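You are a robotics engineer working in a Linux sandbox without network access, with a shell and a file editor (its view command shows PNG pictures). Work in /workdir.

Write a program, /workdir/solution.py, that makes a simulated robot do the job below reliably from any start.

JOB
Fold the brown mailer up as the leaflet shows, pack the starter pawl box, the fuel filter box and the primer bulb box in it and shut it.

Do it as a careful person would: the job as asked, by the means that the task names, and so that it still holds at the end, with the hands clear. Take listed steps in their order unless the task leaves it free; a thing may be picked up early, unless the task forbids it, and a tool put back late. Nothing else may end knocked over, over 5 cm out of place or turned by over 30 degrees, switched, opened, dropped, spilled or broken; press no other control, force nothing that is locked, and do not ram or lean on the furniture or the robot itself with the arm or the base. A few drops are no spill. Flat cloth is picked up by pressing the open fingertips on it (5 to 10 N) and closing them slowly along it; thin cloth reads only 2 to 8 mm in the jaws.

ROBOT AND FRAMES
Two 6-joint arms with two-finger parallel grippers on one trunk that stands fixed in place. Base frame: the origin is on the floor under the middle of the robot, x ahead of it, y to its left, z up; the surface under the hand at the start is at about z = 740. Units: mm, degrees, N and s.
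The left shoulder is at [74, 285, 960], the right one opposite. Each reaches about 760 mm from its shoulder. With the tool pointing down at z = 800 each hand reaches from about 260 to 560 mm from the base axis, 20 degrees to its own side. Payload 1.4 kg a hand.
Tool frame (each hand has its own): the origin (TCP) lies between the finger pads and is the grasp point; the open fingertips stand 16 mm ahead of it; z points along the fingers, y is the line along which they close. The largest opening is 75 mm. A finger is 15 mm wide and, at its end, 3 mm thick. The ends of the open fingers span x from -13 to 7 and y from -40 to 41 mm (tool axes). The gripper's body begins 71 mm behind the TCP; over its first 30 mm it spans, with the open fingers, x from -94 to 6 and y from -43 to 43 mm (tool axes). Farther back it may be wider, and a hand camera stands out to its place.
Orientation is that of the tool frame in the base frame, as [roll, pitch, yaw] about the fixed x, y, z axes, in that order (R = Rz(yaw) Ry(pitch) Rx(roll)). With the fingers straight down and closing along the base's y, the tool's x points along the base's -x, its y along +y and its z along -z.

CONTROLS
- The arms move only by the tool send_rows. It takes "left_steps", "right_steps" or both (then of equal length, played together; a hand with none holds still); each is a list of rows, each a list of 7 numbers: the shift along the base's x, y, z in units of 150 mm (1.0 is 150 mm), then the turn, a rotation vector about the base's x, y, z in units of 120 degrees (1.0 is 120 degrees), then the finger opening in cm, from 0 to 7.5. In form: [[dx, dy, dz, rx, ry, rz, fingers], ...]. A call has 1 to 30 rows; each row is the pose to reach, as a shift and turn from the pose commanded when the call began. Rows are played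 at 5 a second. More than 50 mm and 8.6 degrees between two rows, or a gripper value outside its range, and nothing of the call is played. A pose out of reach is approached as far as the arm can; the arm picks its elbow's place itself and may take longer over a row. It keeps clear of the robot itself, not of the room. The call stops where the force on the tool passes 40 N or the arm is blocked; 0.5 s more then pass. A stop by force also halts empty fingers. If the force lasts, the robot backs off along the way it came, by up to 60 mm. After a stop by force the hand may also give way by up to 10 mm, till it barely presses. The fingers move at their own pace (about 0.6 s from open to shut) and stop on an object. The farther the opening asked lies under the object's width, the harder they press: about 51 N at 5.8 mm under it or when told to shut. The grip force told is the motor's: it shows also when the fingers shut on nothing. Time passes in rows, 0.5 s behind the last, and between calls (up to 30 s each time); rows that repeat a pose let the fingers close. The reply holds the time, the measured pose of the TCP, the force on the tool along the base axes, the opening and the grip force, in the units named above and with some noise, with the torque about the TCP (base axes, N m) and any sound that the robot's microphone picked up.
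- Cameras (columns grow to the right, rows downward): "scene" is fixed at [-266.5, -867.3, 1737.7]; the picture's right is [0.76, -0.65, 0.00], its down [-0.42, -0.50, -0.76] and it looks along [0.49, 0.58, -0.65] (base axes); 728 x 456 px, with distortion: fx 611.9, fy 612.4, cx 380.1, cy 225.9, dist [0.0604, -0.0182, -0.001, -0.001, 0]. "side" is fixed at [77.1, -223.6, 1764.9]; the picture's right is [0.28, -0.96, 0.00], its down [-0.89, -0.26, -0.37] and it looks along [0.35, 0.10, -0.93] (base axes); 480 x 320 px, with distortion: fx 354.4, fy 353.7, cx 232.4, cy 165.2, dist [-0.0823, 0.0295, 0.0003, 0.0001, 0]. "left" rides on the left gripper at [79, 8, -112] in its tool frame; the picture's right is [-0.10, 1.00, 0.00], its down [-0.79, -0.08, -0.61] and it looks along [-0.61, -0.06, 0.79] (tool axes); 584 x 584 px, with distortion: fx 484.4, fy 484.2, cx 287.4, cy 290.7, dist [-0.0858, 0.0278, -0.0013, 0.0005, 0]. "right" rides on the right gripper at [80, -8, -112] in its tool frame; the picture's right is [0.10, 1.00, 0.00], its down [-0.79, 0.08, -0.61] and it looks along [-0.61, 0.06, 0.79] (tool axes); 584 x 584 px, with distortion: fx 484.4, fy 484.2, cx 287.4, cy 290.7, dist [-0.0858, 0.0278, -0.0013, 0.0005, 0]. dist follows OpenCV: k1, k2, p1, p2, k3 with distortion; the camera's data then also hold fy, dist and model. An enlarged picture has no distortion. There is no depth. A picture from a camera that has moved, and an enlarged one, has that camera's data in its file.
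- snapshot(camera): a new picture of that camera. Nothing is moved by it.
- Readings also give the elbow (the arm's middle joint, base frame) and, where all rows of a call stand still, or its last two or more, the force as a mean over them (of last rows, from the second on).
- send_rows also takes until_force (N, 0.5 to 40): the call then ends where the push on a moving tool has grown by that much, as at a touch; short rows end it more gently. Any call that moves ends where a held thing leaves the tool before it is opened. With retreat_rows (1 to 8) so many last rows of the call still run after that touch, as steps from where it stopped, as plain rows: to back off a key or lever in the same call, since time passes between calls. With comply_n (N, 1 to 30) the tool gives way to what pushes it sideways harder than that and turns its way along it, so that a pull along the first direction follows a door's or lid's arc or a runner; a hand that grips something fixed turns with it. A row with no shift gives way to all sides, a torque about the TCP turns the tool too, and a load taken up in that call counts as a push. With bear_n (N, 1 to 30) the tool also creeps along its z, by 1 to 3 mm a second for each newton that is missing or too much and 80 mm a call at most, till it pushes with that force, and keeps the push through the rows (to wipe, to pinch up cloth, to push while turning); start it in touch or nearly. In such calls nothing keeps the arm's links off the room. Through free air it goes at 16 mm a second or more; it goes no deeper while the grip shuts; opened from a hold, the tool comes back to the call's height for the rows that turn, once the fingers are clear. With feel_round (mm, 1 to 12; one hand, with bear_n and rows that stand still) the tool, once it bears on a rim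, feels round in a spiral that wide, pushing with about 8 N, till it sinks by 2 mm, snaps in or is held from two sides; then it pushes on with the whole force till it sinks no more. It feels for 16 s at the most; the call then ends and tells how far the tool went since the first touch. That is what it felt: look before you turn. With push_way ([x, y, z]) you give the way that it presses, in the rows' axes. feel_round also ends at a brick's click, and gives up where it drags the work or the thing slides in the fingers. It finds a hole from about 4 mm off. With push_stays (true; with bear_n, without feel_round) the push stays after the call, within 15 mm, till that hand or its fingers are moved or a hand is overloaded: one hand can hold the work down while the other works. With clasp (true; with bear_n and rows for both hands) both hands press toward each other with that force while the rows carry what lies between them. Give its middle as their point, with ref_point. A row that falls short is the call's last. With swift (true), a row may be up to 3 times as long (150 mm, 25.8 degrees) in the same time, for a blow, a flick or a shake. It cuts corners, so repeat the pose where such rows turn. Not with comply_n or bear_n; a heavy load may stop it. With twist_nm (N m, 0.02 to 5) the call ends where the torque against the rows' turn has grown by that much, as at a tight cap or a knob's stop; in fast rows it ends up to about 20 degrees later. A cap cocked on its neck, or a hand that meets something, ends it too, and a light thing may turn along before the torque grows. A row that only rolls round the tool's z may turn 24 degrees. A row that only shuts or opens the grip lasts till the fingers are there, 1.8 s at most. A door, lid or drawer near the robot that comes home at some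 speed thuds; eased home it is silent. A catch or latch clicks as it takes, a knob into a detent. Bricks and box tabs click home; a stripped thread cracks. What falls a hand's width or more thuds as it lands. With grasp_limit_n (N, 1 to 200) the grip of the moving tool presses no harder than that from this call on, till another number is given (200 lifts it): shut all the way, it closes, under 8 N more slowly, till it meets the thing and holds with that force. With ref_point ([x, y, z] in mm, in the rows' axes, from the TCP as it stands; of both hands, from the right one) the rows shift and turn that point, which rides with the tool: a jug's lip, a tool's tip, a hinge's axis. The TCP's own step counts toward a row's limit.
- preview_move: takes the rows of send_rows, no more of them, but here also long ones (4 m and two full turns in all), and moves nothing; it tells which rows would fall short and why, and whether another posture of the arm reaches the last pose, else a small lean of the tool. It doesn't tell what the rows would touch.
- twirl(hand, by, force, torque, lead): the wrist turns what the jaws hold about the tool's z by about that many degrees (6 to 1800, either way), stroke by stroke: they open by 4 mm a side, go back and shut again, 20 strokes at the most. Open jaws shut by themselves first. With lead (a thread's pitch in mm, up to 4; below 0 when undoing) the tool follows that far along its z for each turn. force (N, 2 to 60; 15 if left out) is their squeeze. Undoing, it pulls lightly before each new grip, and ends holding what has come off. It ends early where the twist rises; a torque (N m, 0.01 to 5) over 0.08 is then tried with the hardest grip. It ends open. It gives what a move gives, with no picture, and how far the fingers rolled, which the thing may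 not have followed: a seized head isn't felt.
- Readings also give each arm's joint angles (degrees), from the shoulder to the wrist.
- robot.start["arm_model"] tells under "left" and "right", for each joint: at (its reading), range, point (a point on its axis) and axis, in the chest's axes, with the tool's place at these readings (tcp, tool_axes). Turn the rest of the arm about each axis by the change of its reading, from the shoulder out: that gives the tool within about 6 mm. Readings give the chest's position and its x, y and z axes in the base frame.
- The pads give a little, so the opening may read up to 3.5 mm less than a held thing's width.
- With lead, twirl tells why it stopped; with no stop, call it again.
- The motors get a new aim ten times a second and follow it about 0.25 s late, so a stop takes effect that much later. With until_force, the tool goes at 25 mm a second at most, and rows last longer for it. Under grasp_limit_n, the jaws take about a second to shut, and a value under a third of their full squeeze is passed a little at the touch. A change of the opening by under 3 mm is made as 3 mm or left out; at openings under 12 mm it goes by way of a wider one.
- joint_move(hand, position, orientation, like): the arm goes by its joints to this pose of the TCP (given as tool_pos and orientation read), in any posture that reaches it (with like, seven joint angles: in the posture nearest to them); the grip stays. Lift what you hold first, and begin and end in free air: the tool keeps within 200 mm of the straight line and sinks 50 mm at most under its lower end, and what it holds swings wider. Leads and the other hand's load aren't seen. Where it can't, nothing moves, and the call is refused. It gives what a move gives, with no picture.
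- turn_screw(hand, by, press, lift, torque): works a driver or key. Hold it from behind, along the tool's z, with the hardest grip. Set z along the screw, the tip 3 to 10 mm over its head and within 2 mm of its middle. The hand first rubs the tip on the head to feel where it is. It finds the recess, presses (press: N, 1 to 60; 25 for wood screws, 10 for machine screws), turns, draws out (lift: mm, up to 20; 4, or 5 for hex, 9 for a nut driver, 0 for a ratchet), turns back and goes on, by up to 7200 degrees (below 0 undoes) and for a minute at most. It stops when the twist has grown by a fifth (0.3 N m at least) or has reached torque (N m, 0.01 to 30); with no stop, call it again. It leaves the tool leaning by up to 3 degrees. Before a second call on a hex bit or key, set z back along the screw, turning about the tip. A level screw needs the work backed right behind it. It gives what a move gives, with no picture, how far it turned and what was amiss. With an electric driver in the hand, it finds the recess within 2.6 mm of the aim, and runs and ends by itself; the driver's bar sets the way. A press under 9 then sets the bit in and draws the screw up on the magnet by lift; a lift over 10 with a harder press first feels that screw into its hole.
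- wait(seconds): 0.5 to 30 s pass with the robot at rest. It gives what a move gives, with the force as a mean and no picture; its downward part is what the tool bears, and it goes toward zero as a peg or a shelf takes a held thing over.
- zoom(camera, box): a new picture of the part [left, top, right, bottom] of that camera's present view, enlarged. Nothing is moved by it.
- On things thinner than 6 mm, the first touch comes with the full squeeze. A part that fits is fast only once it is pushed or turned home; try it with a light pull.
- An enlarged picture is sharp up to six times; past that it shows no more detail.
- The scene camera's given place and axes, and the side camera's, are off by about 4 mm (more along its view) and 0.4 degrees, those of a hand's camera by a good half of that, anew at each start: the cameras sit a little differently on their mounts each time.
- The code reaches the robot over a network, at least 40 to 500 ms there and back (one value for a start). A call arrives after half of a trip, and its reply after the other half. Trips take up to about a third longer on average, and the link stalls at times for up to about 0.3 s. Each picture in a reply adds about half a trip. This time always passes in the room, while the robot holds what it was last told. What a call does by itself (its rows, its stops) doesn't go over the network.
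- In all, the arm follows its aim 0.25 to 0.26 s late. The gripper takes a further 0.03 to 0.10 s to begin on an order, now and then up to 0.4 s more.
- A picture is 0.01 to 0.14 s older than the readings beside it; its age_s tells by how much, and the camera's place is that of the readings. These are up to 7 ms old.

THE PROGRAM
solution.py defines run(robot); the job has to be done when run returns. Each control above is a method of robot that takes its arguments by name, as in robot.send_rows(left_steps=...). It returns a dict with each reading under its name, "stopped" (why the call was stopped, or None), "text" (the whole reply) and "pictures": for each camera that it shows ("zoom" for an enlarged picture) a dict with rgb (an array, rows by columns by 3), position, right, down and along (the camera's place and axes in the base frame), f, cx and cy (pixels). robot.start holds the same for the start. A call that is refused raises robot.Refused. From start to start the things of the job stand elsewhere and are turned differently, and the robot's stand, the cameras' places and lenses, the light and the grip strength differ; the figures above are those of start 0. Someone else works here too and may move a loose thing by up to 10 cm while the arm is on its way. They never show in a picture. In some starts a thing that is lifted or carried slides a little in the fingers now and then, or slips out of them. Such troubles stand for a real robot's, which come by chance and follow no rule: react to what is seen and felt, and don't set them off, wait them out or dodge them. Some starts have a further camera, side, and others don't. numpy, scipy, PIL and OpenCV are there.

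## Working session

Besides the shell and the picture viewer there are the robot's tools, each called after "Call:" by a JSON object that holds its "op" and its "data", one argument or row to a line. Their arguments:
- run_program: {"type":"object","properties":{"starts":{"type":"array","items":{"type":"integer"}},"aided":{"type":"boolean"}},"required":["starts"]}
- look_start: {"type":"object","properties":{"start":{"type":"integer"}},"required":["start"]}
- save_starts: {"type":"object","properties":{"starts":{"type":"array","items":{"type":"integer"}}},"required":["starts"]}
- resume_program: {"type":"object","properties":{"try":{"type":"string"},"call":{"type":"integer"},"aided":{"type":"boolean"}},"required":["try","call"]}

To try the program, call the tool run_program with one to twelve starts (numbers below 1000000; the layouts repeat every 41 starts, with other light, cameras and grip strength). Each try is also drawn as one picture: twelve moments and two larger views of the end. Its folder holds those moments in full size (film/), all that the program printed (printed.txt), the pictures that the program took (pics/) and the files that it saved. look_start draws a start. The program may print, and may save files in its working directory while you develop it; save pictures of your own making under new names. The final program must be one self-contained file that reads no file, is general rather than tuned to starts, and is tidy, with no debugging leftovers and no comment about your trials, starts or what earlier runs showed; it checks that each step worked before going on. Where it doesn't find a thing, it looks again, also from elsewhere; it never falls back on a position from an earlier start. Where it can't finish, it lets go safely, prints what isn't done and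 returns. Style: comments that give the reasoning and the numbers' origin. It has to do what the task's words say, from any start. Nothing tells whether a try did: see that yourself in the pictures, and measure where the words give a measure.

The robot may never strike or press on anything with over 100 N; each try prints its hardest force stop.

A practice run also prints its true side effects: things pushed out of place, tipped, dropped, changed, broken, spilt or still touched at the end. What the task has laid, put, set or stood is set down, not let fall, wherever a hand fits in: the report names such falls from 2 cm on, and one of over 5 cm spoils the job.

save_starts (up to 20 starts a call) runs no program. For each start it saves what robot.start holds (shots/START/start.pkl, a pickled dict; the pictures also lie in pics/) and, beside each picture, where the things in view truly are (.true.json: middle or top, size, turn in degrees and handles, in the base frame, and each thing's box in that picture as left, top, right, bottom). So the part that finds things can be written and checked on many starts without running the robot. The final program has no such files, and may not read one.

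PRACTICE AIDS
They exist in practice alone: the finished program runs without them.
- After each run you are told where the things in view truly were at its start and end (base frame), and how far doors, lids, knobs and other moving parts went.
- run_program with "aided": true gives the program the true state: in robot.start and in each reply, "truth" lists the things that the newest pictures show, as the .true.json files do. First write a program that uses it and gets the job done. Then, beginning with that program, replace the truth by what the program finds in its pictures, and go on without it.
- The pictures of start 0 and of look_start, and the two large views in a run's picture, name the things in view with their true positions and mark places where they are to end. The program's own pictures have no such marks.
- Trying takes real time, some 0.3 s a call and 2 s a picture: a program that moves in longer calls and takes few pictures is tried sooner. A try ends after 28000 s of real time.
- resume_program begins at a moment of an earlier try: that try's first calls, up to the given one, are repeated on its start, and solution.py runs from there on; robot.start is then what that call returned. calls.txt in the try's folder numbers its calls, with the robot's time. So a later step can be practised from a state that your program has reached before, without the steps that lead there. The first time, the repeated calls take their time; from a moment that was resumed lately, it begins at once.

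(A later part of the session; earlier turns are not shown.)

Call:
{"op": "run_program", "data": {
  "starts": [43,46,47,48,52,54,55,56,57,58],
  "aided": true
}}

```text
start 43: the program ran to its end; ended at 919 s after 509 calls; force stops 0; side effects: none; picture: runs/089_start43/film.png
truly, at the start (base frame, mm): brown mailer middle [376.0, -56.0, 741.0], turned 164.0 degrees; starter pawl box middle [261.0, 216.0, 751.0], turned 105.0 degrees; brown mailer inside top [375.0, -60.0, 743.0], turned 164.0 degrees; fuel filter box middle [390.0, 234.0, 752.0], turned -103.0 degrees; primer bulb box middle [212.0, -384.0, 750.0], turned -133.0 degrees; brown mailer back wall middle [352.0, -141.0, 741.0], turned to -0.0 degrees (shut 90.0, open 0.0); brown mailer lid middle [328.0, -224.0, 741.0], turned to -0.0 degrees (shut 90.0, open 0.0); brown mailer left back ear middle [467.0, -173.0, 741.0], turned to 0.0 degrees (shut 90.0, open 0.0); brown mailer left lid wing middle [434.0, -255.0, 741.0], turned to 0.0 degrees (shut 90.0, open 0.0); brown mailer right front ear middle [285.0, 60.0, 741.0], turned to -0.0 degrees (shut 90.0, open 0.0); brown mailer right back ear middle [237.0, -106.0, 741.0], turned to 0.0 degrees (shut 90.0, open 0.0); brown mailer right lid wing middle [222.0, -194.0, 741.0], turned to 0.0 degrees (shut 90.0, open 0.0); brown mailer tuck flap middle [305.0, -303.0, 741.0], turned to -0.0 degrees (shut 90.0, open 0.0); brown mailer front wall middle [400.0, 28.0, 741.0], turned to 0.0 degrees (shut 90.0, open 0.0); brown mailer left outer wall middle [501.0, -92.0, 741.0], turned to -0.0 degrees (shut 90.0, open 0.0); brown mailer right outer wall middle [251.0, -20.0, 741.0], turned to -0.0 degrees (shut 90.0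, open 0.0)
truly, at the end (base frame, mm): brown mailer middle [395.0, -6.0, 741.0], turned -89.0 degrees; starter pawl box middle [401.0, 52.0, 754.0], turned -179.0 degrees; brown mailer inside top [399.0, -6.0, 743.0], turned -89.0 degrees; fuel filter box middle [406.0, 1.0, 755.0], turned 1.0 degrees; brown mailer left wall top middle [393.0, 89.0, 804.0], turned to 93.7 degrees (shut 90.0, open 0.0); brown mailer right wall top middle [397.0, -102.0, 804.0], turned to 93.5 degrees (shut 90.0, open 0.0); brown mailer left lid wing middle [394.0, 81.0, 779.0], turned to 89.0 degrees (shut 90.0, open 0.0); brown mailer left outer wall middle [393.0, 92.0, 773.0], turned to 89.6 degrees (shut 90.0, open 0.0); brown mailer left front ear middle [361.0, 88.0, 772.0], turned to 89.5 degrees (shut 90.0, open 0.0); brown mailer right lid wing middle [398.0, -94.0, 779.0], turned to 89.5 degrees (shut 90.0, open 0.0); brown mailer right outer wall middle [397.0, -105.0, 773.0], turned to 89.6 degrees (shut 90.0, open 0.0); brown mailer left inner wall middle [393.0, 85.0, 773.0], turned to 85.6 degrees (shut 90.0, open 0.0); brown mailer right front ear middle [365.0, -102.0, 772.0], turned to 89.5 degrees (shut 90.0, open 0.0); brown mailer right inner wall middle [397.0, -98.0, 773.0], turned to 85.8 degrees (shut 90.0, open 0.0); brown mailer left back ear middle [424.0, 89.0, 771.0], turned to 89.5 degrees (shut 90.0, open 0.0); brown mailer right back ear middle [428.0, -101.0, 771.0], turned to 89.5 degrees (shut 90.0, open 0.0)
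truly, parts that move: brown mailer back wall turns from 90 (shut) to 0 (open) degrees: -0 at the start, -0 to 146.3 on the way, 91 at the end; brown mailer lid turns from 90 (shut) to 0 (open) degrees: -0 at the start, -13.5 to 91.4 on the way, 91.4 at the end; brown mailer left back ear turns from 90 (shut) to 0 (open) degrees: 0 at the start, -23.6 to 152.6 on the way, 89.5 at the end; brown mailer left lid wing turns from 90 (shut) to 0 (open) degrees: 0 at the start, 0 to 168.6 on the way, 89 at the end; brown mailer right front ear turns from 90 (shut) to 0 (open) degrees: -0 at the start, -29 to 167 on the way, 89.5 at the end; brown mailer right back ear turns from 90 (shut) to 0 (open) degrees: 0 at the start, -23.6 to 150.4 on the way, 89.5 at the end; brown mailer right lid wing turns from 90 (shut) to 0 (open) degrees: 0 at the start, 0 to 168.4 on the way, 89.5 at the end; brown mailer tuck flap turns from 90 (shut) to 0 (open) degrees: -0 at the start, -1.4 to 122.7 on the way, 88.2 at the end

start 46: the program ran to its end; ended at 991 s after 526 calls; force stops 0; side effects: none; picture: runs/089_start46/film.png
truly, at the start (base frame, mm): brown mailer middle [361.0, -79.0, 741.0], turned -127.0 degrees; starter pawl box middle [651.0, 85.0, 751.0], turned -15.0 degrees; brown mailer inside top [364.0, -82.0, 743.0], turned -127.0 degrees; fuel filter box middle [286.0, 221.0, 752.0], turned -111.0 degrees; primer bulb box middle [522.0, -359.0, 750.0], turned 24.0 degrees; brown mailer right back ear middle [357.0, -227.0, 741.0], turned to 0.0 degrees (shut 90.0, open 0.0); brown mailer left front ear middle [365.0, 69.0, 741.0], turned to -0.0 degrees (shut 90.0, open 0.0); brown mailer back wall middle [431.0, -133.0, 741.0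], turned to -0.0 degrees (shut 90.0, open 0.0); brown mailer right outer wall middle [282.0, -183.0, 741.0], turned to -0.0 degrees (shut 90.0, open 0.0); brown mailer right lid wing middle [433.0, -273.0, 741.0], turned to 0.0 degrees (shut 90.0, open 0.0); brown mailer right wall top middle [261.0, -210.0, 741.0], turned to 0.0 degrees (shut 90.0, open 0.0); brown mailer front wall middle [291.0, -26.0, 741.0], turned to 0.0 degrees (shut 90.0, open 0.0); brown mailer lid middle [500.0, -185.0, 741.0], turned to -0.0 degrees (shut 90.0, open 0.0); brown mailer left outer wall middle [440.0, 24.0, 741.0], turned to -0.0 degrees (shut 90.0, open 0.0); brown mailer left wall top middle [461.0, 52.0, 741.0], turned to 0.0 degrees (shut 90.0, open 0.0); brown mailer right inner wall middle [240.0, -238.0, 741.0], turned to 0.0 degrees (shut 90.0, open 0.0)
truly, at the end (base frame, mm): brown mailer middle [403.0, -6.0, 741.0], turned -91.0 degrees; starter pawl box middle [412.0, 51.0, 754.0], turned -2.0 degrees; brown mailer inside top [407.0, -7.0, 743.0], turned -91.0 degrees; fuel filter box middle [408.0, 5.0, 755.0], turned -2.0 degrees; brown mailer right wall top middle [400.0, -102.0, 804.0], turned to 93.4 degrees (shut 90.0, open 0.0); brown mailer left wall top middle [405.0, 89.0, 805.0], turned to 87.0 degrees (shut 90.0, open 0.0); brown mailer right lid wing middle [402.0, -94.0, 779.0], turned to 89.0 degrees (shut 90.0, open 0.0); brown mailer right outer wall middle [400.0, -105.0, 773.0], turned to 89.6 degrees (shut 90.0, open 0.0); brown mailer right front ear middle [369.0, -101.0, 772.0], turned to 89.5 degrees (shut 90.0, open 0.0); brown mailer right inner wall middle [400.0, -98.0, 773.0], turned to 85.9 degrees (shut 90.0, open 0.0); brown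 mailer left lid wing middle [406.0, 81.0, 779.0], turned to 89.1 degrees (shut 90.0, open 0.0); brown mailer left outer wall middle [405.0, 92.0, 773.0], turned to 89.6 degrees (shut 90.0, open 0.0); brown mailer left front ear middle [373.0, 89.0, 772.0], turned to 89.5 degrees (shut 90.0, open 0.0); brown mailer left inner wall middle [405.0, 85.0, 774.0], turned to 92.4 degrees (shut 90.0, open 0.0); brown mailer right back ear middle [431.0, -102.0, 771.0], turned to 89.5 degrees (shut 90.0, open 0.0); brown mailer left back ear middle [436.0, 88.0, 771.0], turned to 89.5 degrees (shut 90.0, open 0.0)
truly, parts that move: brown mailer right back ear turns from 90 (shut) to 0 (open) degrees: 0 at the start, -24.7 to 149.6 on the way, 89.5 at the end; brown mailer left front ear turns from 90 (shut) to 0 (open) degrees: -0 at the start, -28.8 to 165.3 on the way, 89.5 at the end; brown mailer back wall turns from 90 (shut) to 0 (open) degrees: -0 at the start, -0 to 146.6 on the way, 91.1 at the end; brown mailer right outer wall turns from 90 (shut) to 0 (open) degrees: -0 at the start, -0 to 90.4 on the way, 89.6 at the end; brown mailer right lid wing turns from 90 (shut) to 0 (open) degrees: 0 at the start, -0.1 to 168.6 on the way, 89 at the end; brown mailer right wall top turns from 90 (shut) to 0 (open) degrees: 0 at the start, 0 to 97.5 on the way, 93.4 at the end; brown mailer front wall turns from 90 (shut) to 0 (open) degrees: 0 at the start, 0 to 148.7 on the way, 89.3 at the end; brown mailer lid turns from 90 (shut) to 0 (open) degrees: -0 at the start, -15.6 to 91.4 on the way, 91.4 at the end

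start 47: the program ran to its end; ended at 1000 s after 576 calls; force stops 0; side effects: none; picture: runs/089_start47/film.png
truly, at the start (base frame, mm): brown mailer middle [401.0, -264.0, 741.0], turned 46.0 degrees; starter pawl box middle [326.0, 58.0, 751.0], turned -97.0 degrees; brown mailer inside top [398.0, -261.0, 743.0], turned 46.0 degrees; fuel filter box middle [486.0, 42.0, 752.0], turned -88.0 degrees; primer bulb box middle [4.0, -571.0, 750.0], turned 76.0 degrees; brown mailer tuck flap middle [215.0, -87.0, 741.0], turned to -0.0 degrees (shut 90.0, open 0.0); brown mailer right lid wing middle [350.0, -64.0, 741.0], turned to 0.0 degrees (shut 90.0, open 0.0); brown mailer lid middle [275.0, -144.0, 741.0], turned to -0.0 degrees (shut 90.0, open 0.0); brown mailer right back ear middle [421.0, -118.0, 741.0], turned to 0.0 degrees (shut 90.0, open 0.0); brown mailer left wall top middle [287.0, -384.0, 741.0], turned to 0.0 degrees (shut 90.0, open 0.0); brown mailer left outer wall middle [311.0, -358.0, 741.0], turned to -0.0 degrees (shut 90.0, open 0.0); brown mailer left inner wall middle [264.0, -408.0, 741.0], turned to 0.0 degrees (shut 90.0, open 0.0); brown mailer back wall middle [337.0, -203.0, 741.0], turned to -0.0 degrees (shut 90.0, open 0.0); brown mailer left back ear middle [255.0, -291.0, 741.0], turned to 0.0 degrees (shut 90.0, open 0.0); brown mailer left lid wing middle [198.0, -223.0, 741.0], turned to 0.0 degrees (shut 90.0, open 0.0); brown mailer left front ear middle [381.0, -411.0, 741.0], turned to -0.0 degrees (shut 90.0, open 0.0)
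truly, at the end (base frame, mm): brown mailer middle [377.0, -3.0, 741.0], turned -98.0 degrees; starter pawl box middle [396.0, 52.0, 754.0], turned -8.0 degrees; primer bulb box middle [374.0, -56.0, 753.0], turned 172.0 degrees; brown mailer right wall top middle [364.0, -97.0, 804.0], turned to 93.5 degrees (shut 90.0, open 0.0); brown mailer left wall top middle [391.0, 91.0, 804.0], turned to 93.5 degrees (shut 90.0, open 0.0); brown mailer right lid wing middle [366.0, -90.0, 779.0], turned to 89.0 degrees (shut 90.0, open 0.0); brown mailer right outer wall middle [363.0, -100.0, 773.0], turned to 89.6 degrees (shut 90.0, open 0.0); brown mailer right front ear middle [332.0, -93.0, 772.0], turned to 89.5 degrees (shut 90.0, open 0.0); brown mailer right inner wall middle [364.0, -93.0, 773.0], turned to 85.8 degrees (shut 90.0, open 0.0); brown mailer right back ear middle [394.0, -101.0, 771.0], turned to 89.5 degrees (shut 90.0, open 0.0); brown mailer left lid wing middle [391.0, 83.0, 779.0], turned to 89.0 degrees (shut 90.0, open 0.0); brown mailer left outer wall middle [391.0, 95.0, 773.0], turned to 89.6 degrees (shut 90.0, open 0.0); brown mailer left front ear middle [359.0, 96.0, 772.0], turned to 89.5 degrees (shut 90.0, open 0.0); brown mailer left inner wall middle [390.0, 88.0, 773.0], turned to 85.8 degrees (shut 90.0, open 0.0); brown mailer left back ear middle [421.0, 87.0, 771.0], turned to 89.5 degrees (shut 90.0, open 0.0); brown mailer lid middle [378.0, -3.0, 802.0], turned to 91.2 degrees (shut 90.0, open 0.0)
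truly, parts that move: brown mailer tuck flap turns from 90 (shut) to 0 (open) degrees: -0 at the start, -1.4 to 127.9 on the way, 88.4 at the end; brown mailer right lid wing turns from 90 (shut) to 0 (open) degrees: 0 at the start, 0 to 167.6 on the way, 89 at the end; brown mailer lid turns from 90 (shut) to 0 (open) degrees: -0 at the start, -14.7 to 91.2 on the way, 91.2 at the end; brown mailer right back ear turns from 90 (shut) to 0 (open) degrees: 0 at the start, -25.6 to 152.5 on the way, 89.5 at the end; brown mailer left wall top turns from 90 (shut) to 0 (open) degrees: 0 at the start, 0 to 99.3 on the way, 93.5 at the end; brown mailer left outer wall turns from 90 (shut) to 0 (open) degrees: -0 at the start, -0 to 90.4 on the way, 89.6 at the end; brown mailer left inner wall turns from 90 (shut) to 0 (open) degrees: 0 at the start, 0 to 108.1 on the way, 85.8 at the end; brown mailer back wall turns from 90 (shut) to 0 (open) degrees: -0 at the start, -0 to 146.9 on the way, 91.2 at the end

start 48: the program ran to its end; ended at 1094 s after 562 calls; force stops 1, the hardest at 40 N; side effects: none; picture: runs/089_start48/film.png
truly, at the start (base frame, mm): brown mailer middle [443.0, 27.0, 741.0], turned -122.0 degrees; starter pawl box middle [673.0, 148.0, 751.0], turned -107.0 degrees; brown mailer inside top [446.0, 25.0, 743.0], turned -122.0 degrees; fuel filter box middle [668.0, 280.0, 752.0], turned 132.0 degrees; primer bulb box middle [401.0, -428.0, 750.0], turned -128.0 degrees; brown mailer right inner wall middle [337.0, -142.0, 741.0], turned to 0.0 degrees (shut 90.0, open 0.0); brown mailer right wall top middle [355.0, -113.0, 741.0], turned to 0.0 degrees (shut 90.0, open 0.0); brown mailer right outer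 wall middle [374.0, -83.0, 741.0], turned to -0.0 degrees (shut 90.0, open 0.0); brown mailer right front ear middle [306.0, -29.0, 741.0], turned to -0.0 degrees (shut 90.0, open 0.0); brown mailer right back ear middle [453.0, -121.0, 741.0], turned to 0.0 degrees (shut 90.0, open 0.0); brown mailer front wall middle [368.0, 74.0, 741.0], turned to 0.0 degrees (shut 90.0, open 0.0); brown mailer left front ear middle [433.0, 175.0, 741.0], turned to -0.0 degrees (shut 90.0, open 0.0); brown mailer back wall middle [518.0, -20.0, 741.0], turned to -0.0 degrees (shut 90.0, open 0.0); brown mailer right lid wing middle [532.0, -159.0, 741.0], turned to 0.0 degrees (shut 90.0, open 0.0); brown mailer left outer wall middle [512.0, 137.0, 741.0], turned to -0.0 degrees (shut 90.0, open 0.0); brown mailer left wall top middle [530.0, 167.0, 741.0], turned to 0.0 degrees (shut 90.0, open 0.0)
truly, at the end (base frame, mm): brown mailer middle [394.0, 3.0, 741.0], turned -91.0 degrees; starter pawl box middle [681.0, 147.0, 751.0], turned -107.0 degrees; brown mailer inside top [398.0, 3.0, 743.0], turned -91.0 degrees; fuel filter box middle [668.0, 280.0, 752.0], turned 132.0 degrees; primer bulb box middle [366.0, -476.0, 750.0], turned -170.0 degrees; brown mailer left lid wing middle [450.0, 112.0, 860.0], turned to 0.1 degrees (shut 90.0, open 0.0); brown mailer left wall top middle [395.0, 98.0, 804.0], turned to 90.7 degrees (shut 90.0, open 0.0); brown mailer tuck flap middle [446.0, 2.0, 942.0], turned to -1.2 degrees (shut 90.0, open 0.0); brown mailer left back ear middle [427.0, 97.0, 772.0], turned to 89.5 degrees (shut 90.0, open 0.0); brown mailer left outer wall middle [395.0, 101.0, 773.0], turned to 89.6 degrees (shut 90.0, open 0.0); brown mailer lid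 middle [449.0, 2.0, 859.0], turned to 3.2 degrees (shut 90.0, open 0.0); brown mailer left inner wall middle [395.0, 94.0, 773.0], turned to 88.7 degrees (shut 90.0, open 0.0); brown mailer right lid wing middle [447.0, -108.0, 860.0], turned to 1.2 degrees (shut 90.0, open 0.0); brown mailer left front ear middle [364.0, 98.0, 771.0], turned to 89.5 degrees (shut 90.0, open 0.0); brown mailer back wall middle [451.0, 2.0, 773.0], turned to 89.4 degrees (shut 90.0, open 0.0); brown mailer right wall top middle [393.0, -93.0, 805.0], turned to 87.9 degrees (shut 90.0, open 0.0)
truly, parts that move: brown mailer right inner wall turns from 90 (shut) to 0 (open) degrees: 0 at the start, 0 to 109.8 on the way, 91.5 at the end; brown mailer right wall top turns from 90 (shut) to 0 (open) degrees: 0 at the start, 0 to 96.9 on the way, 87.9 at the end; brown mailer right outer wall turns from 90 (shut) to 0 (open) degrees: -0 at the start, -0 to 90.4 on the way, 89.6 at the end; brown mailer right front ear turns from 90 (shut) to 0 (open) degrees: -0 at the start, -28.8 to 167 on the way, 89.5 at the end; brown mailer right back ear turns from 90 (shut) to 0 (open) degrees: 0 at the start, -22.1 to 150.7 on the way, 89.5 at the end; brown mailer front wall turns from 90 (shut) to 0 (open) degrees: 0 at the start, 0 to 148.7 on the way, 90.7 at the end; brown mailer left front ear turns from 90 (shut) to 0 (open) degrees: -0 at the start, -28.8 to 169.5 on the way, 89.5 at the end; brown mailer back wall turns from 90 (shut) to 0 (open) degrees: -0 at the start, -0 to 145.7 on the way, 89.4 at the end

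start 52: the program ran to its end; ended at 1183 s after 511 calls; force stops 1, the hardest at 40 N; side effects: none; picture: runs/089_start52/film.png
truly, at the start (base frame, mm): brown mailer middle [428.0, -149.0, 741.0], turned -49.0 degrees; starter pawl box middle [504.0, 232.0, 751.0], turned -22.0 degrees; brown mailer inside top [431.0, -146.0, 743.0], turned -49.0 degrees; fuel filter box middle [690.0, 108.0, 752.0], turned 56.0 degrees; primer bulb box middle [656.0, -369.0, 750.0], turned 124.0 degrees; brown mailer front wall middle [362.0, -206.0, 741.0], turned to 0.0 degrees (shut 90.0, open 0.0); brown mailer left front ear middle [284.0, -115.0, 741.0], turned to -0.0 degrees (shut 90.0, open 0.0); brown mailer right front ear middle [441.0, -296.0, 741.0], turned to -0.0 degrees (shut 90.0, open 0.0); brown mailer left outer wall middle [343.0, -50.0, 741.0], turned to -0.0 degrees (shut 90.0, open 0.0); brown mailer right outer wall middle [513.0, -247.0, 741.0], turned to -0.0 degrees (shut 90.0, open 0.0); brown mailer left wall top middle [320.0, -24.0, 741.0], turned to 0.0 degrees (shut 90.0, open 0.0); brown mailer right wall top middle [536.0, -273.0, 741.0], turned to 0.0 degrees (shut 90.0, open 0.0); brown mailer back wall middle [495.0, -91.0, 741.0], turned to -0.0 degrees (shut 90.0, open 0.0); brown mailer left inner wall middle [298.0, 2.0, 741.0], turned to 0.0 degrees (shut 90.0, open 0.0); brown mailer right inner wall middle [558.0, -299.0, 741.0], turned to 0.0 degrees (shut 90.0, open 0.0); brown mailer left back ear middle [415.0, -1.0, 741.0], turned to 0.0 degrees (shut 90.0, open 0.0)
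truly, at the end (base frame, mm): brown mailer middle [407.0, 6.0, 741.0], turned -88.0 degrees; starter pawl box middle [414.0, 64.0, 754.0], turned 1.0 degrees; brown mailer inside top [411.0, 6.0, 743.0], turned -88.0 degrees; fuel filter box middle [693.0, 108.0, 752.0], turned 56.0 degrees; primer bulb box middle [656.0, -369.0, 750.0], turned 124.0 degrees; brown mailer left lid wing middle [461.0, 118.0, 860.0], turned to 0.0 degrees (shut 90.0, open 0.0); brown mailer tuck flap middle [464.0, 8.0, 942.0], turned to -1.3 degrees (shut 90.0, open 0.0); brown mailer left wall top middle [404.0, 101.0, 804.0], turned to 93.7 degrees (shut 90.0, open 0.0); brown mailer lid middle [464.0, 8.0, 859.0], turned to 0.9 degrees (shut 90.0, open 0.0); brown mailer left back ear middle [436.0, 102.0, 772.0], turned to 89.5 degrees (shut 90.0, open 0.0); brown mailer left outer wall middle [404.0, 105.0, 773.0], turned to 89.6 degrees (shut 90.0, open 0.0); brown mailer left inner wall middle [404.0, 98.0, 773.0], turned to 85.7 degrees (shut 90.0, open 0.0); brown mailer left front ear middle [373.0, 100.0, 771.0], turned to 89.5 degrees (shut 90.0, open 0.0); brown mailer right lid wing middle [467.0, -102.0, 860.0], turned to -0.5 degrees (shut 90.0, open 0.0); brown mailer back wall middle [464.0, 8.0, 773.0], turned to 89.4 degrees (shut 90.0, open 0.0); brown mailer right wall top middle [410.0, -89.0, 804.0], turned to 91.6 degrees (shut 90.0, open 0.0)
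truly, parts that move: brown mailer front wall turns from 90 (shut) to 0 (open) degrees: 0 at the start, 0 to 147.7 on the way, 90.6 at the end; brown mailer left front ear turns from 90 (shut) to 0 (open) degrees: -0 at the start, -27.1 to 165.3 on the way, 89.5 at the end; brown mailer right front ear turns from 90 (shut) to 0 (open) degrees: -0 at the start, -27.1 to 168.5 on the way, 89.5 at the end; brown mailer left outer wall turns from 90 (shut) to 0 (open) degrees: -0 at the start, -0 to 90.4 on the way, 89.6 at the end; brown mailer right outer wall turns from 90 (shut) to 0 (open) degrees: -0 at the start, -0 to 90.4 on the way, 89.6 at the end; brown mailer left wall top turns from 90 (shut) to 0 (open) degrees: 0 at the start, 0 to 99.3 on the way, 93.7 at the end; brown mailer right wall top turns from 90 (shut) to 0 (open) degrees: 0 at the start, 0 to 98.4 on the way, 91.6 at the end; brown mailer back wall turns from 90 (shut) to 0 (open) degrees: -0 at the start, -0 to 146.3 on the way, 89.4 at the end

start 54: the program ran to its end; ended at 951 s after 570 calls; force stops 0; side effects: none; picture: runs/089_start54/film.png
truly, at the start (base frame, mm): brown mailer middle [468.0, -19.0, 741.0], turned 152.0 degrees; starter pawl box middle [395.0, 284.0, 751.0], turned -44.0 degrees; brown mailer inside top [466.0, -23.0, 743.0], turned 152.0 degrees; fuel filter box middle [686.0, 136.0, 752.0], turned 36.0 degrees; primer bulb box middle [471.0, -382.0, 750.0], turned 39.0 degrees; brown mailer right lid wing middle [288.0, -121.0, 741.0], turned to 0.0 degrees (shut 90.0, open 0.0); brown mailer right inner wall middle [293.0, 75.0, 741.0], turned to -0.0 degrees (shut 90.0, open 0.0); brown mailer right wall top middle [323.0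, 59.0, 741.0], turned to -0.0 degrees (shut 90.0, open 0.0); brown mailer right back ear middle [322.0, -39.0, 741.0], turned to 0.0 degrees (shut 90.0, open 0.0); brown mailer lid middle [385.0, -173.0, 741.0], turned to -0.0 degrees (shut 90.0, open 0.0); brown mailer right outer wall middle [354.0, 42.0, 741.0], turned to -0.0 degrees (shut 90.0, open 0.0); brown mailer right front ear middle [404.0, 114.0, 741.0], turned to -0.0 degrees (shut 90.0, open 0.0); brown mailer back wall middle [426.0, -97.0, 741.0], turned to -0.0 degrees (shut 90.0, open 0.0); brown mailer tuck flap middle [346.0, -246.0, 741.0], turned to -0.0 degrees (shut 90.0, open 0.0); brown mailer left lid wing middle [482.0, -226.0, 741.0], turned to 0.0 degrees (shut 90.0, open 0.0); brown mailer front wall middle [510.0, 58.0, 741.0], turned to 0.0 degrees (shut 90.0, open 0.0)
truly, at the end (base frame, mm): brown mailer middle [394.0, -6.0, 741.0], turned -89.0 degrees; starter pawl box middle [404.0, 53.0, 754.0], turned 1.0 degrees; brown mailer inside top [398.0, -6.0, 743.0], turned -89.0 degrees; fuel filter box middle [401.0, 5.0, 755.0], turned 0.0 degrees; primer bulb box middle [404.0, -61.0, 753.0], turned 3.0 degrees; brown mailer right wall top middle [396.0, -102.0, 804.0], turned to 92.9 degrees (shut 90.0, open 0.0); brown mailer left wall top middle [392.0, 89.0, 805.0], turned to 88.7 degrees (shut 90.0, open 0.0); brown mailer right lid wing middle [397.0, -94.0, 779.0], turned to 89.0 degrees (shut 90.0, open 0.0); brown mailer right outer wall middle [396.0, -105.0, 773.0], turned to 89.6 degrees (shut 90.0, open 0.0); brown mailer right inner wall middle [396.0, -98.0, 773.0], turned to 86.5 degrees (shut 90.0, open 0.0); brown mailer left outer wall middle [392.0, 92.0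, 773.0], turned to 89.6 degrees (shut 90.0, open 0.0); brown mailer left lid wing middle [394.0, 81.0, 779.0], turned to 89.1 degrees (shut 90.0, open 0.0); brown mailer left front ear middle [361.0, 88.0, 772.0], turned to 89.5 degrees (shut 90.0, open 0.0); brown mailer right back ear middle [427.0, -101.0, 771.0], turned to 89.5 degrees (shut 90.0, open 0.0); brown mailer left inner wall middle [392.0, 85.0, 774.0], turned to 90.6 degrees (shut 90.0, open 0.0); brown mailer left back ear middle [423.0, 89.0, 771.0], turned to 89.5 degrees (shut 90.0, open 0.0)
truly, parts that move: brown mailer right lid wing turns from 90 (shut) to 0 (open) degrees: 0 at the start, -0.2 to 165 on the way, 89 at the end; brown mailer right inner wall turns from 90 (shut) to 0 (open) degrees: -0 at the start, -0 to 110.4 on the way, 86.5 at the end; brown mailer right wall top turns from 90 (shut) to 0 (open) degrees: -0 at the start, -0 to 97.2 on the way, 92.9 at the end; brown mailer right back ear turns from 90 (shut) to 0 (open) degrees: 0 at the start, -23.3 to 153.1 on the way, 89.5 at the end; brown mailer lid turns from 90 (shut) to 0 (open) degrees: -0 at the start, -14.6 to 91.5 on the way, 91.5 at the end; brown mailer right outer wall turns from 90 (shut) to 0 (open) degrees: -0 at the start, -0 to 90.4 on the way, 89.6 at the end; brown mailer right front ear turns from 90 (shut) to 0 (open) degrees: -0 at the start, -24.3 to 166.5 on the way, 89.5 at the end; brown mailer back wall turns from 90 (shut) to 0 (open) degrees: -0 at the start, -0 to 146.1 on the way, 90.9 at the end

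start 55: the program ran to its end; ended at 1047 s after 575 calls; force stops 0; side effects: none; picture: runs/089_start55/film.png
truly, at the start (base frame, mm): brown mailer middle [367.0, -37.0, 741.0], turned -107.0 degrees; starter pawl box middle [369.0, 252.0, 751.0], turned -119.0 degrees; brown mailer inside top [371.0, -38.0, 743.0], turned -107.0 degrees; fuel filter box middle [599.0, 109.0, 752.0], turned 109.0 degrees; primer bulb box middle [275.0, -325.0, 750.0], turned 48.0 degrees; brown mailer left front ear middle [319.0, 103.0, 741.0], turned to -0.0 degrees (shut 90.0, open 0.0); brown mailer left outer wall middle [405.0, 87.0, 741.0], turned to -0.0 degrees (shut 90.0, open 0.0); brown mailer left wall top middle [415.0, 120.0, 741.0], turned to 0.0 degrees (shut 90.0, open 0.0); brown mailer left inner wall middle [425.0, 153.0, 741.0], turned to 0.0 degrees (shut 90.0, open 0.0); brown mailer front wall middle [283.0, -12.0, 741.0], turned to 0.0 degrees (shut 90.0, open 0.0); brown mailer right front ear middle [249.0, -127.0, 741.0], turned to -0.0 degrees (shut 90.0, open 0.0); brown mailer left back ear middle [485.0, 52.0, 741.0], turned to 0.0 degrees (shut 90.0, open 0.0); brown mailer right outer wall middle [329.0, -162.0, 741.0], turned to -0.0 degrees (shut 90.0, open 0.0); brown mailer right wall top middle [319.0, -195.0, 741.0], turned to 0.0 degrees (shut 90.0, open 0.0); brown mailer right inner wall middle [309.0, -228.0, 741.0], turned to 0.0 degrees (shut 90.0, open 0.0); brown mailer back wall middle [451.0, -63.0, 741.0], turned to -0.0 degrees (shut 90.0, open 0.0)
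truly, at the end (base frame, mm): brown mailer middle [392.0, -5.0, 741.0], turned -92.0 degrees; starter pawl box middle [403.0, 53.0, 754.0], turned 179.0 degrees; brown mailer inside top [396.0, -5.0, 743.0], turned -92.0 degrees; fuel filter box middle [398.0, 5.0, 755.0], turned 178.0 degrees; primer bulb box middle [401.0, -58.0, 753.0], turned -1.0 degrees; brown mailer left wall top middle [395.0, 90.0, 805.0], turned to 88.7 degrees (shut 90.0, open 0.0); brown mailer right wall top middle [390.0, -100.0, 804.0], turned to 92.4 degrees (shut 90.0, open 0.0); brown mailer left lid wing middle [396.0, 82.0, 779.0], turned to 89.1 degrees (shut 90.0, open 0.0); brown mailer right lid wing middle [391.0, -92.0, 779.0], turned to 89.0 degrees (shut 90.0, open 0.0); brown mailer left outer wall middle [395.0, 93.0, 773.0], turned to 89.6 degrees (shut 90.0, open 0.0); brown mailer right outer wall middle [390.0, -104.0, 773.0], turned to 89.6 degrees (shut 90.0, open 0.0); brown mailer left front ear middle [363.0, 91.0, 772.0], turned to 89.5 degrees (shut 90.0, open 0.0); brown mailer right front ear middle [358.0, -99.0, 772.0], turned to 89.5 degrees (shut 90.0, open 0.0); brown mailer left inner wall middle [395.0, 86.0, 774.0], turned to 90.6 degrees (shut 90.0, open 0.0); brown mailer right inner wall middle [390.0, -96.0, 773.0], turned to 87.0 degrees (shut 90.0, open 0.0); brown mailer right back ear middle [421.0, -101.0, 771.0], turned to 89.5 degrees (shut 90.0, open 0.0)
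truly, parts that move: brown mailer left front ear turns from 90 (shut) to 0 (open) degrees: -0 at the start, -28 to 169 on the way, 89.5 at the end; brown mailer left outer wall turns from 90 (shut) to 0 (open) degrees: -0 at the start, -0 to 90.4 on the way, 89.6 at the end; brown mailer left wall top turns from 90 (shut) to 0 (open) degrees: 0 at the start, 0 to 99.3 on the way, 88.7 at the end; brown mailer left inner wall turns from 90 (shut) to 0 (open) degrees: 0 at the start, 0 to 107.8 on the way, 90.6 at the end; brown mailer front wall turns from 90 (shut) to 0 (open) degrees: 0 at the start, 0 to 148.5 on the way, 89.3 at the end; brown mailer right front ear turns from 90 (shut) to 0 (open) degrees: -0 at the start, -28 to 169.8 on the way, 89.5 at the end; brown mailer left back ear turns from 90 (shut) to 0 (open) degrees: 0 at the start, -23.1 to 152 on the way, 89.5 at the end; brown mailer right outer wall turns from 90 (shut) to 0 (open) degrees: -0 at the start, -0 to 90.4 on the way, 89.6 at the end

start 56: the program ran to its end; ended at 1197 s after 561 calls; force stops 1, the hardest at 40 N; side effects: none; picture: runs/089_start56/film.png
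truly, at the start (base frame, mm): brown mailer middle [431.0, -254.0, 741.0], turned 39.0 degrees; starter pawl box middle [351.0, 125.0, 751.0], turned -63.0 degrees; brown mailer inside top [428.0, -251.0, 743.0], turned 39.0 degrees; fuel filter box middle [488.0, 141.0, 752.0], turned 70.0 degrees; primer bulb box middle [435.0, -601.0, 750.0], turned -74.0 degrees; brown mailer tuck flap middle [270.0, -53.0, 741.0], turned to -0.0 degrees (shut 90.0, open 0.0); brown mailer lid middle [322.0, -117.0, 741.0], turned to -0.0 degrees (shut 90.0, open 0.0); brown mailer right lid wing middle [408.0, -48.0, 741.0], turned to 0.0 degrees (shut 90.0, open 0.0); brown mailer left back ear middle [283.0, -261.0, 741.0], turned to 0.0 degrees (shut 90.0, open 0.0); brown mailer left lid wing middle [236.0, -186.0, 741.0], turned to 0.0 degrees (shut 90.0, open 0.0); brown mailer left outer wall middle [329.0, -335.0, 741.0], turned to -0.0 degrees (shut 90.0, open 0.0); brown mailer left wall top middle [302.0, -357.0, 741.0], turned to 0.0 degrees (shut 90.0, open 0.0); brown mailer left inner wall middle [275.0, -378.0, 741.0], turned to 0.0 degrees (shut 90.0, open 0.0); brown mailer back wall middle [376.0, -185.0, 741.0], turned to -0.0 degrees (shut 90.0, open 0.0); brown mailer right back ear middle [470.0, -111.0, 741.0], turned to 0.0 degrees (shut 90.0, open 0.0); brown mailer left front ear middle [391.0, -396.0, 741.0], turned to -0.0 degrees (shut 90.0, open 0.0)
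truly, at the end (base frame, mm): brown mailer middle [392.0, 4.0, 741.0], turned -89.0 degrees; starter pawl box middle [403.0, 62.0, 754.0], turned 1.0 degrees; brown mailer inside top [396.0, 4.0, 743.0], turned -89.0 degrees; fuel filter box middle [695.0, 208.0, 752.0], turned 129.0 degrees; primer bulb box middle [435.0, -601.0, 750.0], turned -74.0 degrees; brown mailer left lid wing middle [444.0, 115.0, 860.0], turned to 1.0 degrees (shut 90.0, open 0.0); brown mailer left wall top middle [391.0, 99.0, 804.0], turned to 93.7 degrees (shut 90.0, open 0.0); brown mailer left back ear middle [422.0, 99.0, 772.0], turned to 89.5 degrees (shut 90.0, open 0.0); brown mailer tuck flap middle [442.0, 5.0, 942.0], turned to -0.7 degrees (shut 90.0, open 0.0); brown mailer left outer wall middle [391.0, 102.0, 773.0], turned to 89.6 degrees (shut 90.0, open 0.0); brown mailer left inner wall middle [391.0, 95.0, 773.0], turned to 85.6 degrees (shut 90.0, open 0.0); brown mailer right lid wing middle [448.0, -106.0, 860.0], turned to 1.2 degrees (shut 90.0, open 0.0); brown mailer lid middle [446.0, 5.0, 859.0], turned to 3.9 degrees (shut 90.0, open 0.0); brown mailer left front ear middle [360.0, 98.0, 771.0], turned to 89.5 degrees (shut 90.0, open 0.0); brown mailer right wall top middle [394.0, -91.0, 804.0], turned to 92.2 degrees (shut 90.0, open 0.0); brown mailer back wall middle [449.0, 5.0, 773.0], turned to 89.4 degrees (shut 90.0, open 0.0)
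truly, parts that move: brown mailer tuck flap turns from 90 (shut) to 0 (open) degrees: -0 at the start, -0.8 to 5.3 on the way, -0.7 at the end; brown mailer lid turns from 90 (shut) to 0 (open) degrees: -0 at the start, -0 to 17.5 on the way, 3.9 at the end; brown mailer right lid wing turns from 90 (shut) to 0 (open) degrees: 0 at the start, 0 to 1.2 on the way, 1.2 at the end; brown mailer left back ear turns from 90 (shut) to 0 (open) degrees: 0 at the start, -19.9 to 151.4 on the way, 89.5 at the end; brown mailer left lid wing turns from 90 (shut) to 0 (open) degrees: 0 at the start, 0 to 1.4 on the way, 1 at the end; brown mailer left outer wall turns from 90 (shut) to 0 (open) degrees: -0 at the start, -0 to 90.4 on the way, 89.6 at the end; brown mailer left wall top turns from 90 (shut) to 0 (open) degrees: 0 at the start, 0 to 99.2 on the way, 93.7 at the end; brown mailer left inner wall turns from 90 (shut) to 0 (open) degrees: 0 at the start, 0 to 108.1 on the way, 85.6 at the end

start 57: the program ran to its end; ended at 1012 s after 518 calls; force stops 0; side effects: none; picture: runs/089_start57/film.png
truly, at the start (base frame, mm): brown mailer middle [407.0, 54.0, 741.0], turned -63.0 degrees; starter pawl box middle [263.0, 379.0, 751.0], turned 56.0 degrees; brown mailer inside top [411.0, 56.0, 743.0], turned -63.0 degrees; fuel filter box middle [509.0, 362.0, 752.0], turned -143.0 degrees; primer bulb box middle [317.0, -345.0, 750.0], turned -48.0 degrees; brown mailer left inner wall middle [317.0, 231.0, 741.0], turned to 0.0 degrees (shut 90.0, open 0.0); brown mailer right front ear middle [384.0, -92.0, 741.0], turned to -0.0 degrees (shut 90.0, open 0.0); brown mailer left wall top middle [332.0, 201.0, 741.0], turned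 to 0.0 degrees (shut 90.0, open 0.0); brown mailer left outer wall middle [348.0, 170.0, 741.0], turned to -0.0 degrees (shut 90.0, open 0.0); brown mailer front wall middle [329.0, 14.0, 741.0], turned to 0.0 degrees (shut 90.0, open 0.0); brown mailer left back ear middle [430.0, 200.0, 741.0], turned to 0.0 degrees (shut 90.0, open 0.0); brown mailer right outer wall middle [466.0, -62.0, 741.0], turned to -0.0 degrees (shut 90.0, open 0.0); brown mailer left front ear middle [275.0, 122.0, 741.0], turned to -0.0 degrees (shut 90.0, open 0.0); brown mailer right wall top middle [482.0, -93.0, 741.0], turned to 0.0 degrees (shut 90.0, open 0.0); brown mailer right inner wall middle [498.0, -123.0, 741.0], turned to 0.0 degrees (shut 90.0, open 0.0); brown mailer left lid wing middle [513.0, 232.0, 741.0], turned to 0.0 degrees (shut 90.0, open 0.0)
truly, at the end (base frame, mm): brown mailer middle [393.0, 3.0, 741.0], turned -90.0 degrees; starter pawl box middle [400.0, 61.0, 754.0], turned 0.0 degrees; fuel filter box middle [399.0, 14.0, 755.0], turned 180.0 degrees; primer bulb box middle [398.0, -50.0, 753.0], turned 1.0 degrees; brown mailer right wall top middle [393.0, -92.0, 804.0], turned to 90.5 degrees (shut 90.0, open 0.0); brown mailer left wall top middle [393.0, 98.0, 804.0], turned to 93.1 degrees (shut 90.0, open 0.0); brown mailer right lid wing middle [394.0, -84.0, 779.0], turned to 89.1 degrees (shut 90.0, open 0.0); brown mailer right outer wall middle [393.0, -95.0, 773.0], turned to 89.6 degrees (shut 90.0, open 0.0); brown mailer right inner wall middle [393.0, -88.0, 773.0], turned to 88.8 degrees (shut 90.0, open 0.0); brown mailer left lid wing middle [394.0, 90.0, 779.0], turned to 89.4 degrees (shut 90.0, open 0.0); brown mailer left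 outer wall middle [393.0, 102.0, 773.0], turned to 89.6 degrees (shut 90.0, open 0.0); brown mailer left front ear middle [361.0, 98.0, 772.0], turned to 89.5 degrees (shut 90.0, open 0.0); brown mailer left inner wall middle [393.0, 95.0, 773.0], turned to 86.3 degrees (shut 90.0, open 0.0); brown mailer right back ear middle [424.0, -92.0, 771.0], turned to 89.5 degrees (shut 90.0, open 0.0); brown mailer left back ear middle [424.0, 98.0, 771.0], turned to 89.5 degrees (shut 90.0, open 0.0); brown mailer lid middle [394.0, 3.0, 802.0], turned to 91.4 degrees (shut 90.0, open 0.0)
truly, parts that move: brown mailer left inner wall turns from 90 (shut) to 0 (open) degrees: 0 at the start, 0 to 109.3 on the way, 86.3 at the end; brown mailer right front ear turns from 90 (shut) to 0 (open) degrees: -0 at the start, -28.5 to 166.6 on the way, 89.5 at the end; brown mailer left wall top turns from 90 (shut) to 0 (open) degrees: 0 at the start, 0 to 99 on the way, 93.1 at the end; brown mailer left outer wall turns from 90 (shut) to 0 (open) degrees: -0 at the start, -0 to 90.4 on the way, 89.6 at the end; brown mailer front wall turns from 90 (shut) to 0 (open) degrees: 0 at the start, 0 to 148.6 on the way, 89.3 at the end; brown mailer left back ear turns from 90 (shut) to 0 (open) degrees: 0 at the start, -24.9 to 152.9 on the way, 89.5 at the end; brown mailer right outer wall turns from 90 (shut) to 0 (open) degrees: -0 at the start, -0 to 90.4 on the way, 89.6 at the end; brown mailer left front ear turns from 90 (shut) to 0 (open) degrees: -0 at the start, -28.5 to 168.4 on the way, 89.5 at the end

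start 58: the program ran to its end; ended at 928 s after 526 calls; force stops 0; side effects: none; picture: runs/089_start58/film.png
truly, at the start (base frame, mm): brown mailer middle [445.0, -143.0, 741.0], turned -128.0 degrees; starter pawl box middle [528.0, 149.0, 751.0], turned -51.0 degrees; brown mailer inside top [449.0, -146.0, 743.0], turned -128.0 degrees; fuel filter box middle [366.0, 172.0, 752.0], turned 65.0 degrees; primer bulb box middle [595.0, -429.0, 750.0], turned 17.0 degrees; brown mailer right front ear middle [304.0, -186.0, 741.0], turned to -0.0 degrees (shut 90.0, open 0.0); brown mailer right outer wall middle [366.0, -246.0, 741.0], turned to -0.0 degrees (shut 90.0, open 0.0); brown mailer right wall top middle [345.0, -274.0, 741.0], turned to 0.0 degrees (shut 90.0, open 0.0); brown mailer front wall middle [376.0, -90.0, 741.0], turned to 0.0 degrees (shut 90.0, open 0.0); brown mailer right inner wall middle [324.0, -301.0, 741.0], turned to 0.0 degrees (shut 90.0, open 0.0); brown mailer right back ear middle [441.0, -291.0, 741.0], turned to 0.0 degrees (shut 90.0, open 0.0); brown mailer back wall middle [515.0, -197.0, 741.0], turned to -0.0 degrees (shut 90.0, open 0.0); brown mailer left front ear middle [450.0, 5.0, 741.0], turned to -0.0 degrees (shut 90.0, open 0.0); brown mailer right lid wing middle [517.0, -337.0, 741.0], turned to 0.0 degrees (shut 90.0, open 0.0); brown mailer left outer wall middle [525.0, -40.0, 741.0], turned to -0.0 degrees (shut 90.0, open 0.0); brown mailer lid middle [584.0, -250.0, 741.0], turned to -0.0 degrees (shut 90.0, open 0.0)
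truly, at the end (base frame, mm): brown mailer middle [380.0, -1.0, 741.0], turned -90.0 degrees; starter pawl box middle [391.0, 59.0, 754.0], turned -2.0 degrees; brown mailer inside top [384.0, -1.0, 743.0], turned -90.0 degrees; fuel filter box middle [388.0, 10.0, 755.0], turned 179.0 degrees; primer bulb box middle [391.0, -53.0, 753.0], turned 0.0 degrees; brown mailer right wall top middle [380.0, -96.0, 805.0], turned to 89.2 degrees (shut 90.0, open 0.0); brown mailer left wall top middle [380.0, 95.0, 804.0], turned to 93.2 degrees (shut 90.0, open 0.0); brown mailer right lid wing middle [378.0, -88.0, 789.0], turned to 88.8 degrees (shut 90.0, open 0.0); brown mailer left lid wing middle [378.0, 87.0, 789.0], turned to 88.8 degrees (shut 90.0, open 0.0); brown mailer left outer wall middle [380.0, 98.0, 773.0], turned to 89.6 degrees (shut 90.0, open 0.0); brown mailer right outer wall middle [380.0, -99.0, 773.0], turned to 89.6 degrees (shut 90.0, open 0.0); brown mailer left front ear middle [348.0, 94.0, 772.0], turned to 89.5 degrees (shut 90.0, open 0.0); brown mailer right front ear middle [349.0, -96.0, 772.0], turned to 89.5 degrees (shut 90.0, open 0.0); brown mailer right inner wall middle [380.0, -92.0, 774.0], turned to 90.2 degrees (shut 90.0, open 0.0); brown mailer left inner wall middle [380.0, 91.0, 773.0], turned to 86.1 degrees (shut 90.0, open 0.0); brown mailer left back ear middle [411.0, 94.0, 771.0], turned to 89.5 degrees (shut 90.0, open 0.0)
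truly, parts that move: brown mailer right front ear turns from 90 (shut) to 0 (open) degrees: -0 at the start, -32.6 to 168.6 on the way, 89.5 at the end; brown mailer right outer wall turns from 90 (shut) to 0 (open) degrees: -0 at the start, -2 to 90.4 on the way, 89.6 at the end; brown mailer right wall top turns from 90 (shut) to 0 (open) degrees: 0 at the start, 0 to 98.1 on the way, 89.2 at the end; brown mailer front wall turns from 90 (shut) to 0 (open) degrees: 0 at the start, 0 to 149.6 on the way, 89.3 at the end; brown mailer right inner wall turns from 90 (shut) to 0 (open) degrees: 0 at the start, 0 to 110.4 on the way, 90.2 at the end; brown mailer right back ear turns from 90 (shut) to 0 (open) degrees: 0 at the start, -24 to 152.2 on the way, 89.5 at the end; brown mailer back wall turns from 90 (shut) to 0 (open) degrees: -0 at the start, -0 to 146.4 on the way, 90.9 at the end; brown mailer left front ear turns from 90 (shut) to 0 (open) degrees: -0 at the start, -32.6 to 165.6 on the way, 89.5 at the end
```

```bash
cd /workdir && for s in 43 46 47 48 52 54 55 56 57 58; do echo "== $s"; grep -E "^(While|FAILED|DONE|slipped|nudge|Traceback)" runs/089_start$s/log.txt | cut -c1-140 | uniq -c | head -12; done; tail -12 runs/089_start58/log.txt | sed -E 's/M\[[^]]*\]//' | cut -c1-220
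```

```text
== 43
      1 nudge primer bulb box right [112.8 -41.    0. ] [-0.2  0.1 -1. ]
      1 DONE 918.2
== 46
      1 DONE 989.8
== 47
      1 DONE 999.9
== 48
      8 nudge starter pawl box left [-112.8   41.     0. ] [ 0.7 -0.2 -0.7]
      1 While packing the starter pawl box: the starter pawl box could not be packed.
      7 nudge starter pawl box left [-112.8   41.     0. ] [ 0.7 -0.2 -0.7]
      1 While packing the starter pawl box: a move was stopped: stopped in row 7 (left hand): the force on the tool passed its limit at 40 N (the re
      8 nudge starter pawl box left [-112.8   41.     0. ] [ 0.7 -0.2 -0.7]
      1 While packing the starter pawl box: the starter pawl box could not be packed.
      1 FAILED 6 packing the starter pawl box
== 52
      5 nudge fuel filter box left [-112.8   41.     0. ] [ 0.7 -0.2 -0.7]
      1 While packing the fuel filter box: a move was stopped: stopped in row 7 (left hand): the force on the tool passed its limit at 40 N (the rea
      8 nudge fuel filter box left [-112.8   41.     0. ] [ 0.7 -0.2 -0.7]
      1 While packing the fuel filter box: the fuel filter box could not be packed.
      8 nudge fuel filter box left [-112.8   41.     0. ] [ 0.7 -0.2 -0.7]
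      1 While packing the fuel filter box: the fuel filter box could not be packed.
      1 FAILED 7 packing the fuel filter box
== 54
      4 nudge fuel filter box left [-112.8   41.     0. ] [ 0.7 -0.2 -0.7]
      1 DONE 951.2
== 55
      1 DONE 1046.5
== 56
      5 nudge fuel filter box left [-120.    0.    0.] [ 0.7 -0.1 -0.7]
      1 While packing the fuel filter box: a move was stopped: stopped in row 8 (left hand): the force on the tool passed its limit at 40 N (the rea
      8 nudge fuel filter box left [-120.    0.    0.] [ 0.7 -0.1 -0.7]
      1 While packing the fuel filter box: the fuel filter box could not be packed.
      8 nudge fuel filter box left [-120.    0.    0.] [ 0.7 -0.1 -0.7]
      1 While packing the fuel filter box: the fuel filter box could not be packed.
      1 FAILED 7 packing the fuel filter box
== 57
      1 slipped starter pawl box [376.4 368.4 834.6]
      1 DONE 1010.7
== 58
      1 DONE 927.9
lead [-4.  -6.7  2.3] l [  5.  -15.2  97.5] miss [-7.1  7.9 -2.3] F[ 0.3 -0.3 -2.6] o48  -90.0 t0 F=90.3 B=91.2 L=47.0 T=130.7 RT=89.2 LO=89.6 LT=93.2 LI=86.1 LFe=89.5 Rw=88.0 Lw=88.0
lead [-6.7 -7.   2.3] l [  4.7 -18.7  86.7] miss [-7.6 12.6  0.2] F[-0.3 -0.5 -0.5] o46  -90.0 t0 F=90.3 B=91.2 L=56.4 T=132.7 RT=89.2 LO=89.6 LT=93.2 LI=86.1 LFe=89.5 Rw=88.3 Lw=88.3
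lead [-10.8  -7.5   0.6] l [  4.9 -19.7  80. ] miss [-7.8 18.4  6.6] F[ 0.6  0.5 -1.5] o46  -90.0 t0 F=90.3 B=91.2 L=61.9 T=133.1 RT=89.2 LO=89.6 LT=93.2 LI=86.1 LFe=89.5 Rw=88.4 Lw=88.4
lead [-16.1  -7.8  -4.4] l [  9.8 -36.5  75.6] miss [-3.2 14.5  4.1] F[-0.3 -3.5 -1.2] o53  -90.0 t0 F=90.3 B=91.2 L=73.1 T=119.4 RT=89.2 RI=90.2 LT=93.2 LI=86.1 LFe=89.5 Rw=88.7 Lw=88.7
lead [-14.9  -4.6  -4.2] l [  9.1 -44.1  75.7] miss [-0.7 10.3 -0.3] F[-1.2 -2.4  0.7] o62  -90.0 t0 F=90.3 B=91.2 L=79.8 T=98.7 RT=89.2 RI=90.2 LT=93.2 LI=86.1 LFe=89.5 Rw=88.8 Lw=88.8
lead [-11.7  -1.9  -1. ] l [  8.1 -48.8  79.4] miss [ 0.9  8.5 -2.7] F[-1.5 -1.6 -0.2] o75  -90.0 t0 F=89.9 B=91.2 L=81.5 T=97.3 RT=89.2 LO=89.6 LT=93.2 LI=86.1 LFe=89.5 Rw=88.9 Lw=88.8
press 6 l [  7.7 -47.8  72.4] miss [ 2.4 -1.4 -1.5] F[-1.4 -0.2 -0.4] o74  -90.0 t0 F=89.3 B=91.0 L=91.4 T=88.2 RT=89.2 LO=89.6 LT=93.2 LI=86.1 LFe=89.5 Rw=89.1 Lw=89.0
press 14 l [  8.3 -47.1  72.8] miss [ 3.  -0.7 -1.1] F[-1.4 -0.1 -8.6] o74  -90.0 t0 F=89.3 B=91.0 L=91.5 T=88.1 RT=89.2 LO=89.6 LT=93.2 LI=86.1 LFe=89.5 Rw=89.1 Lw=89.0
travel left -1.0 2 [ -8.  155.7]
OBS 526 t0 [383.1  -3.3 -90.2] moved [-17.9  -5.2  -0.5] err [ 3.1 -2.3 -0.2] fit 0.042 cpu 0.5 back 91/nan lid 81/nan tuck 94/nan
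CHECKPOINT s11 clock 927.9 calls 526
DONE 927.9
```

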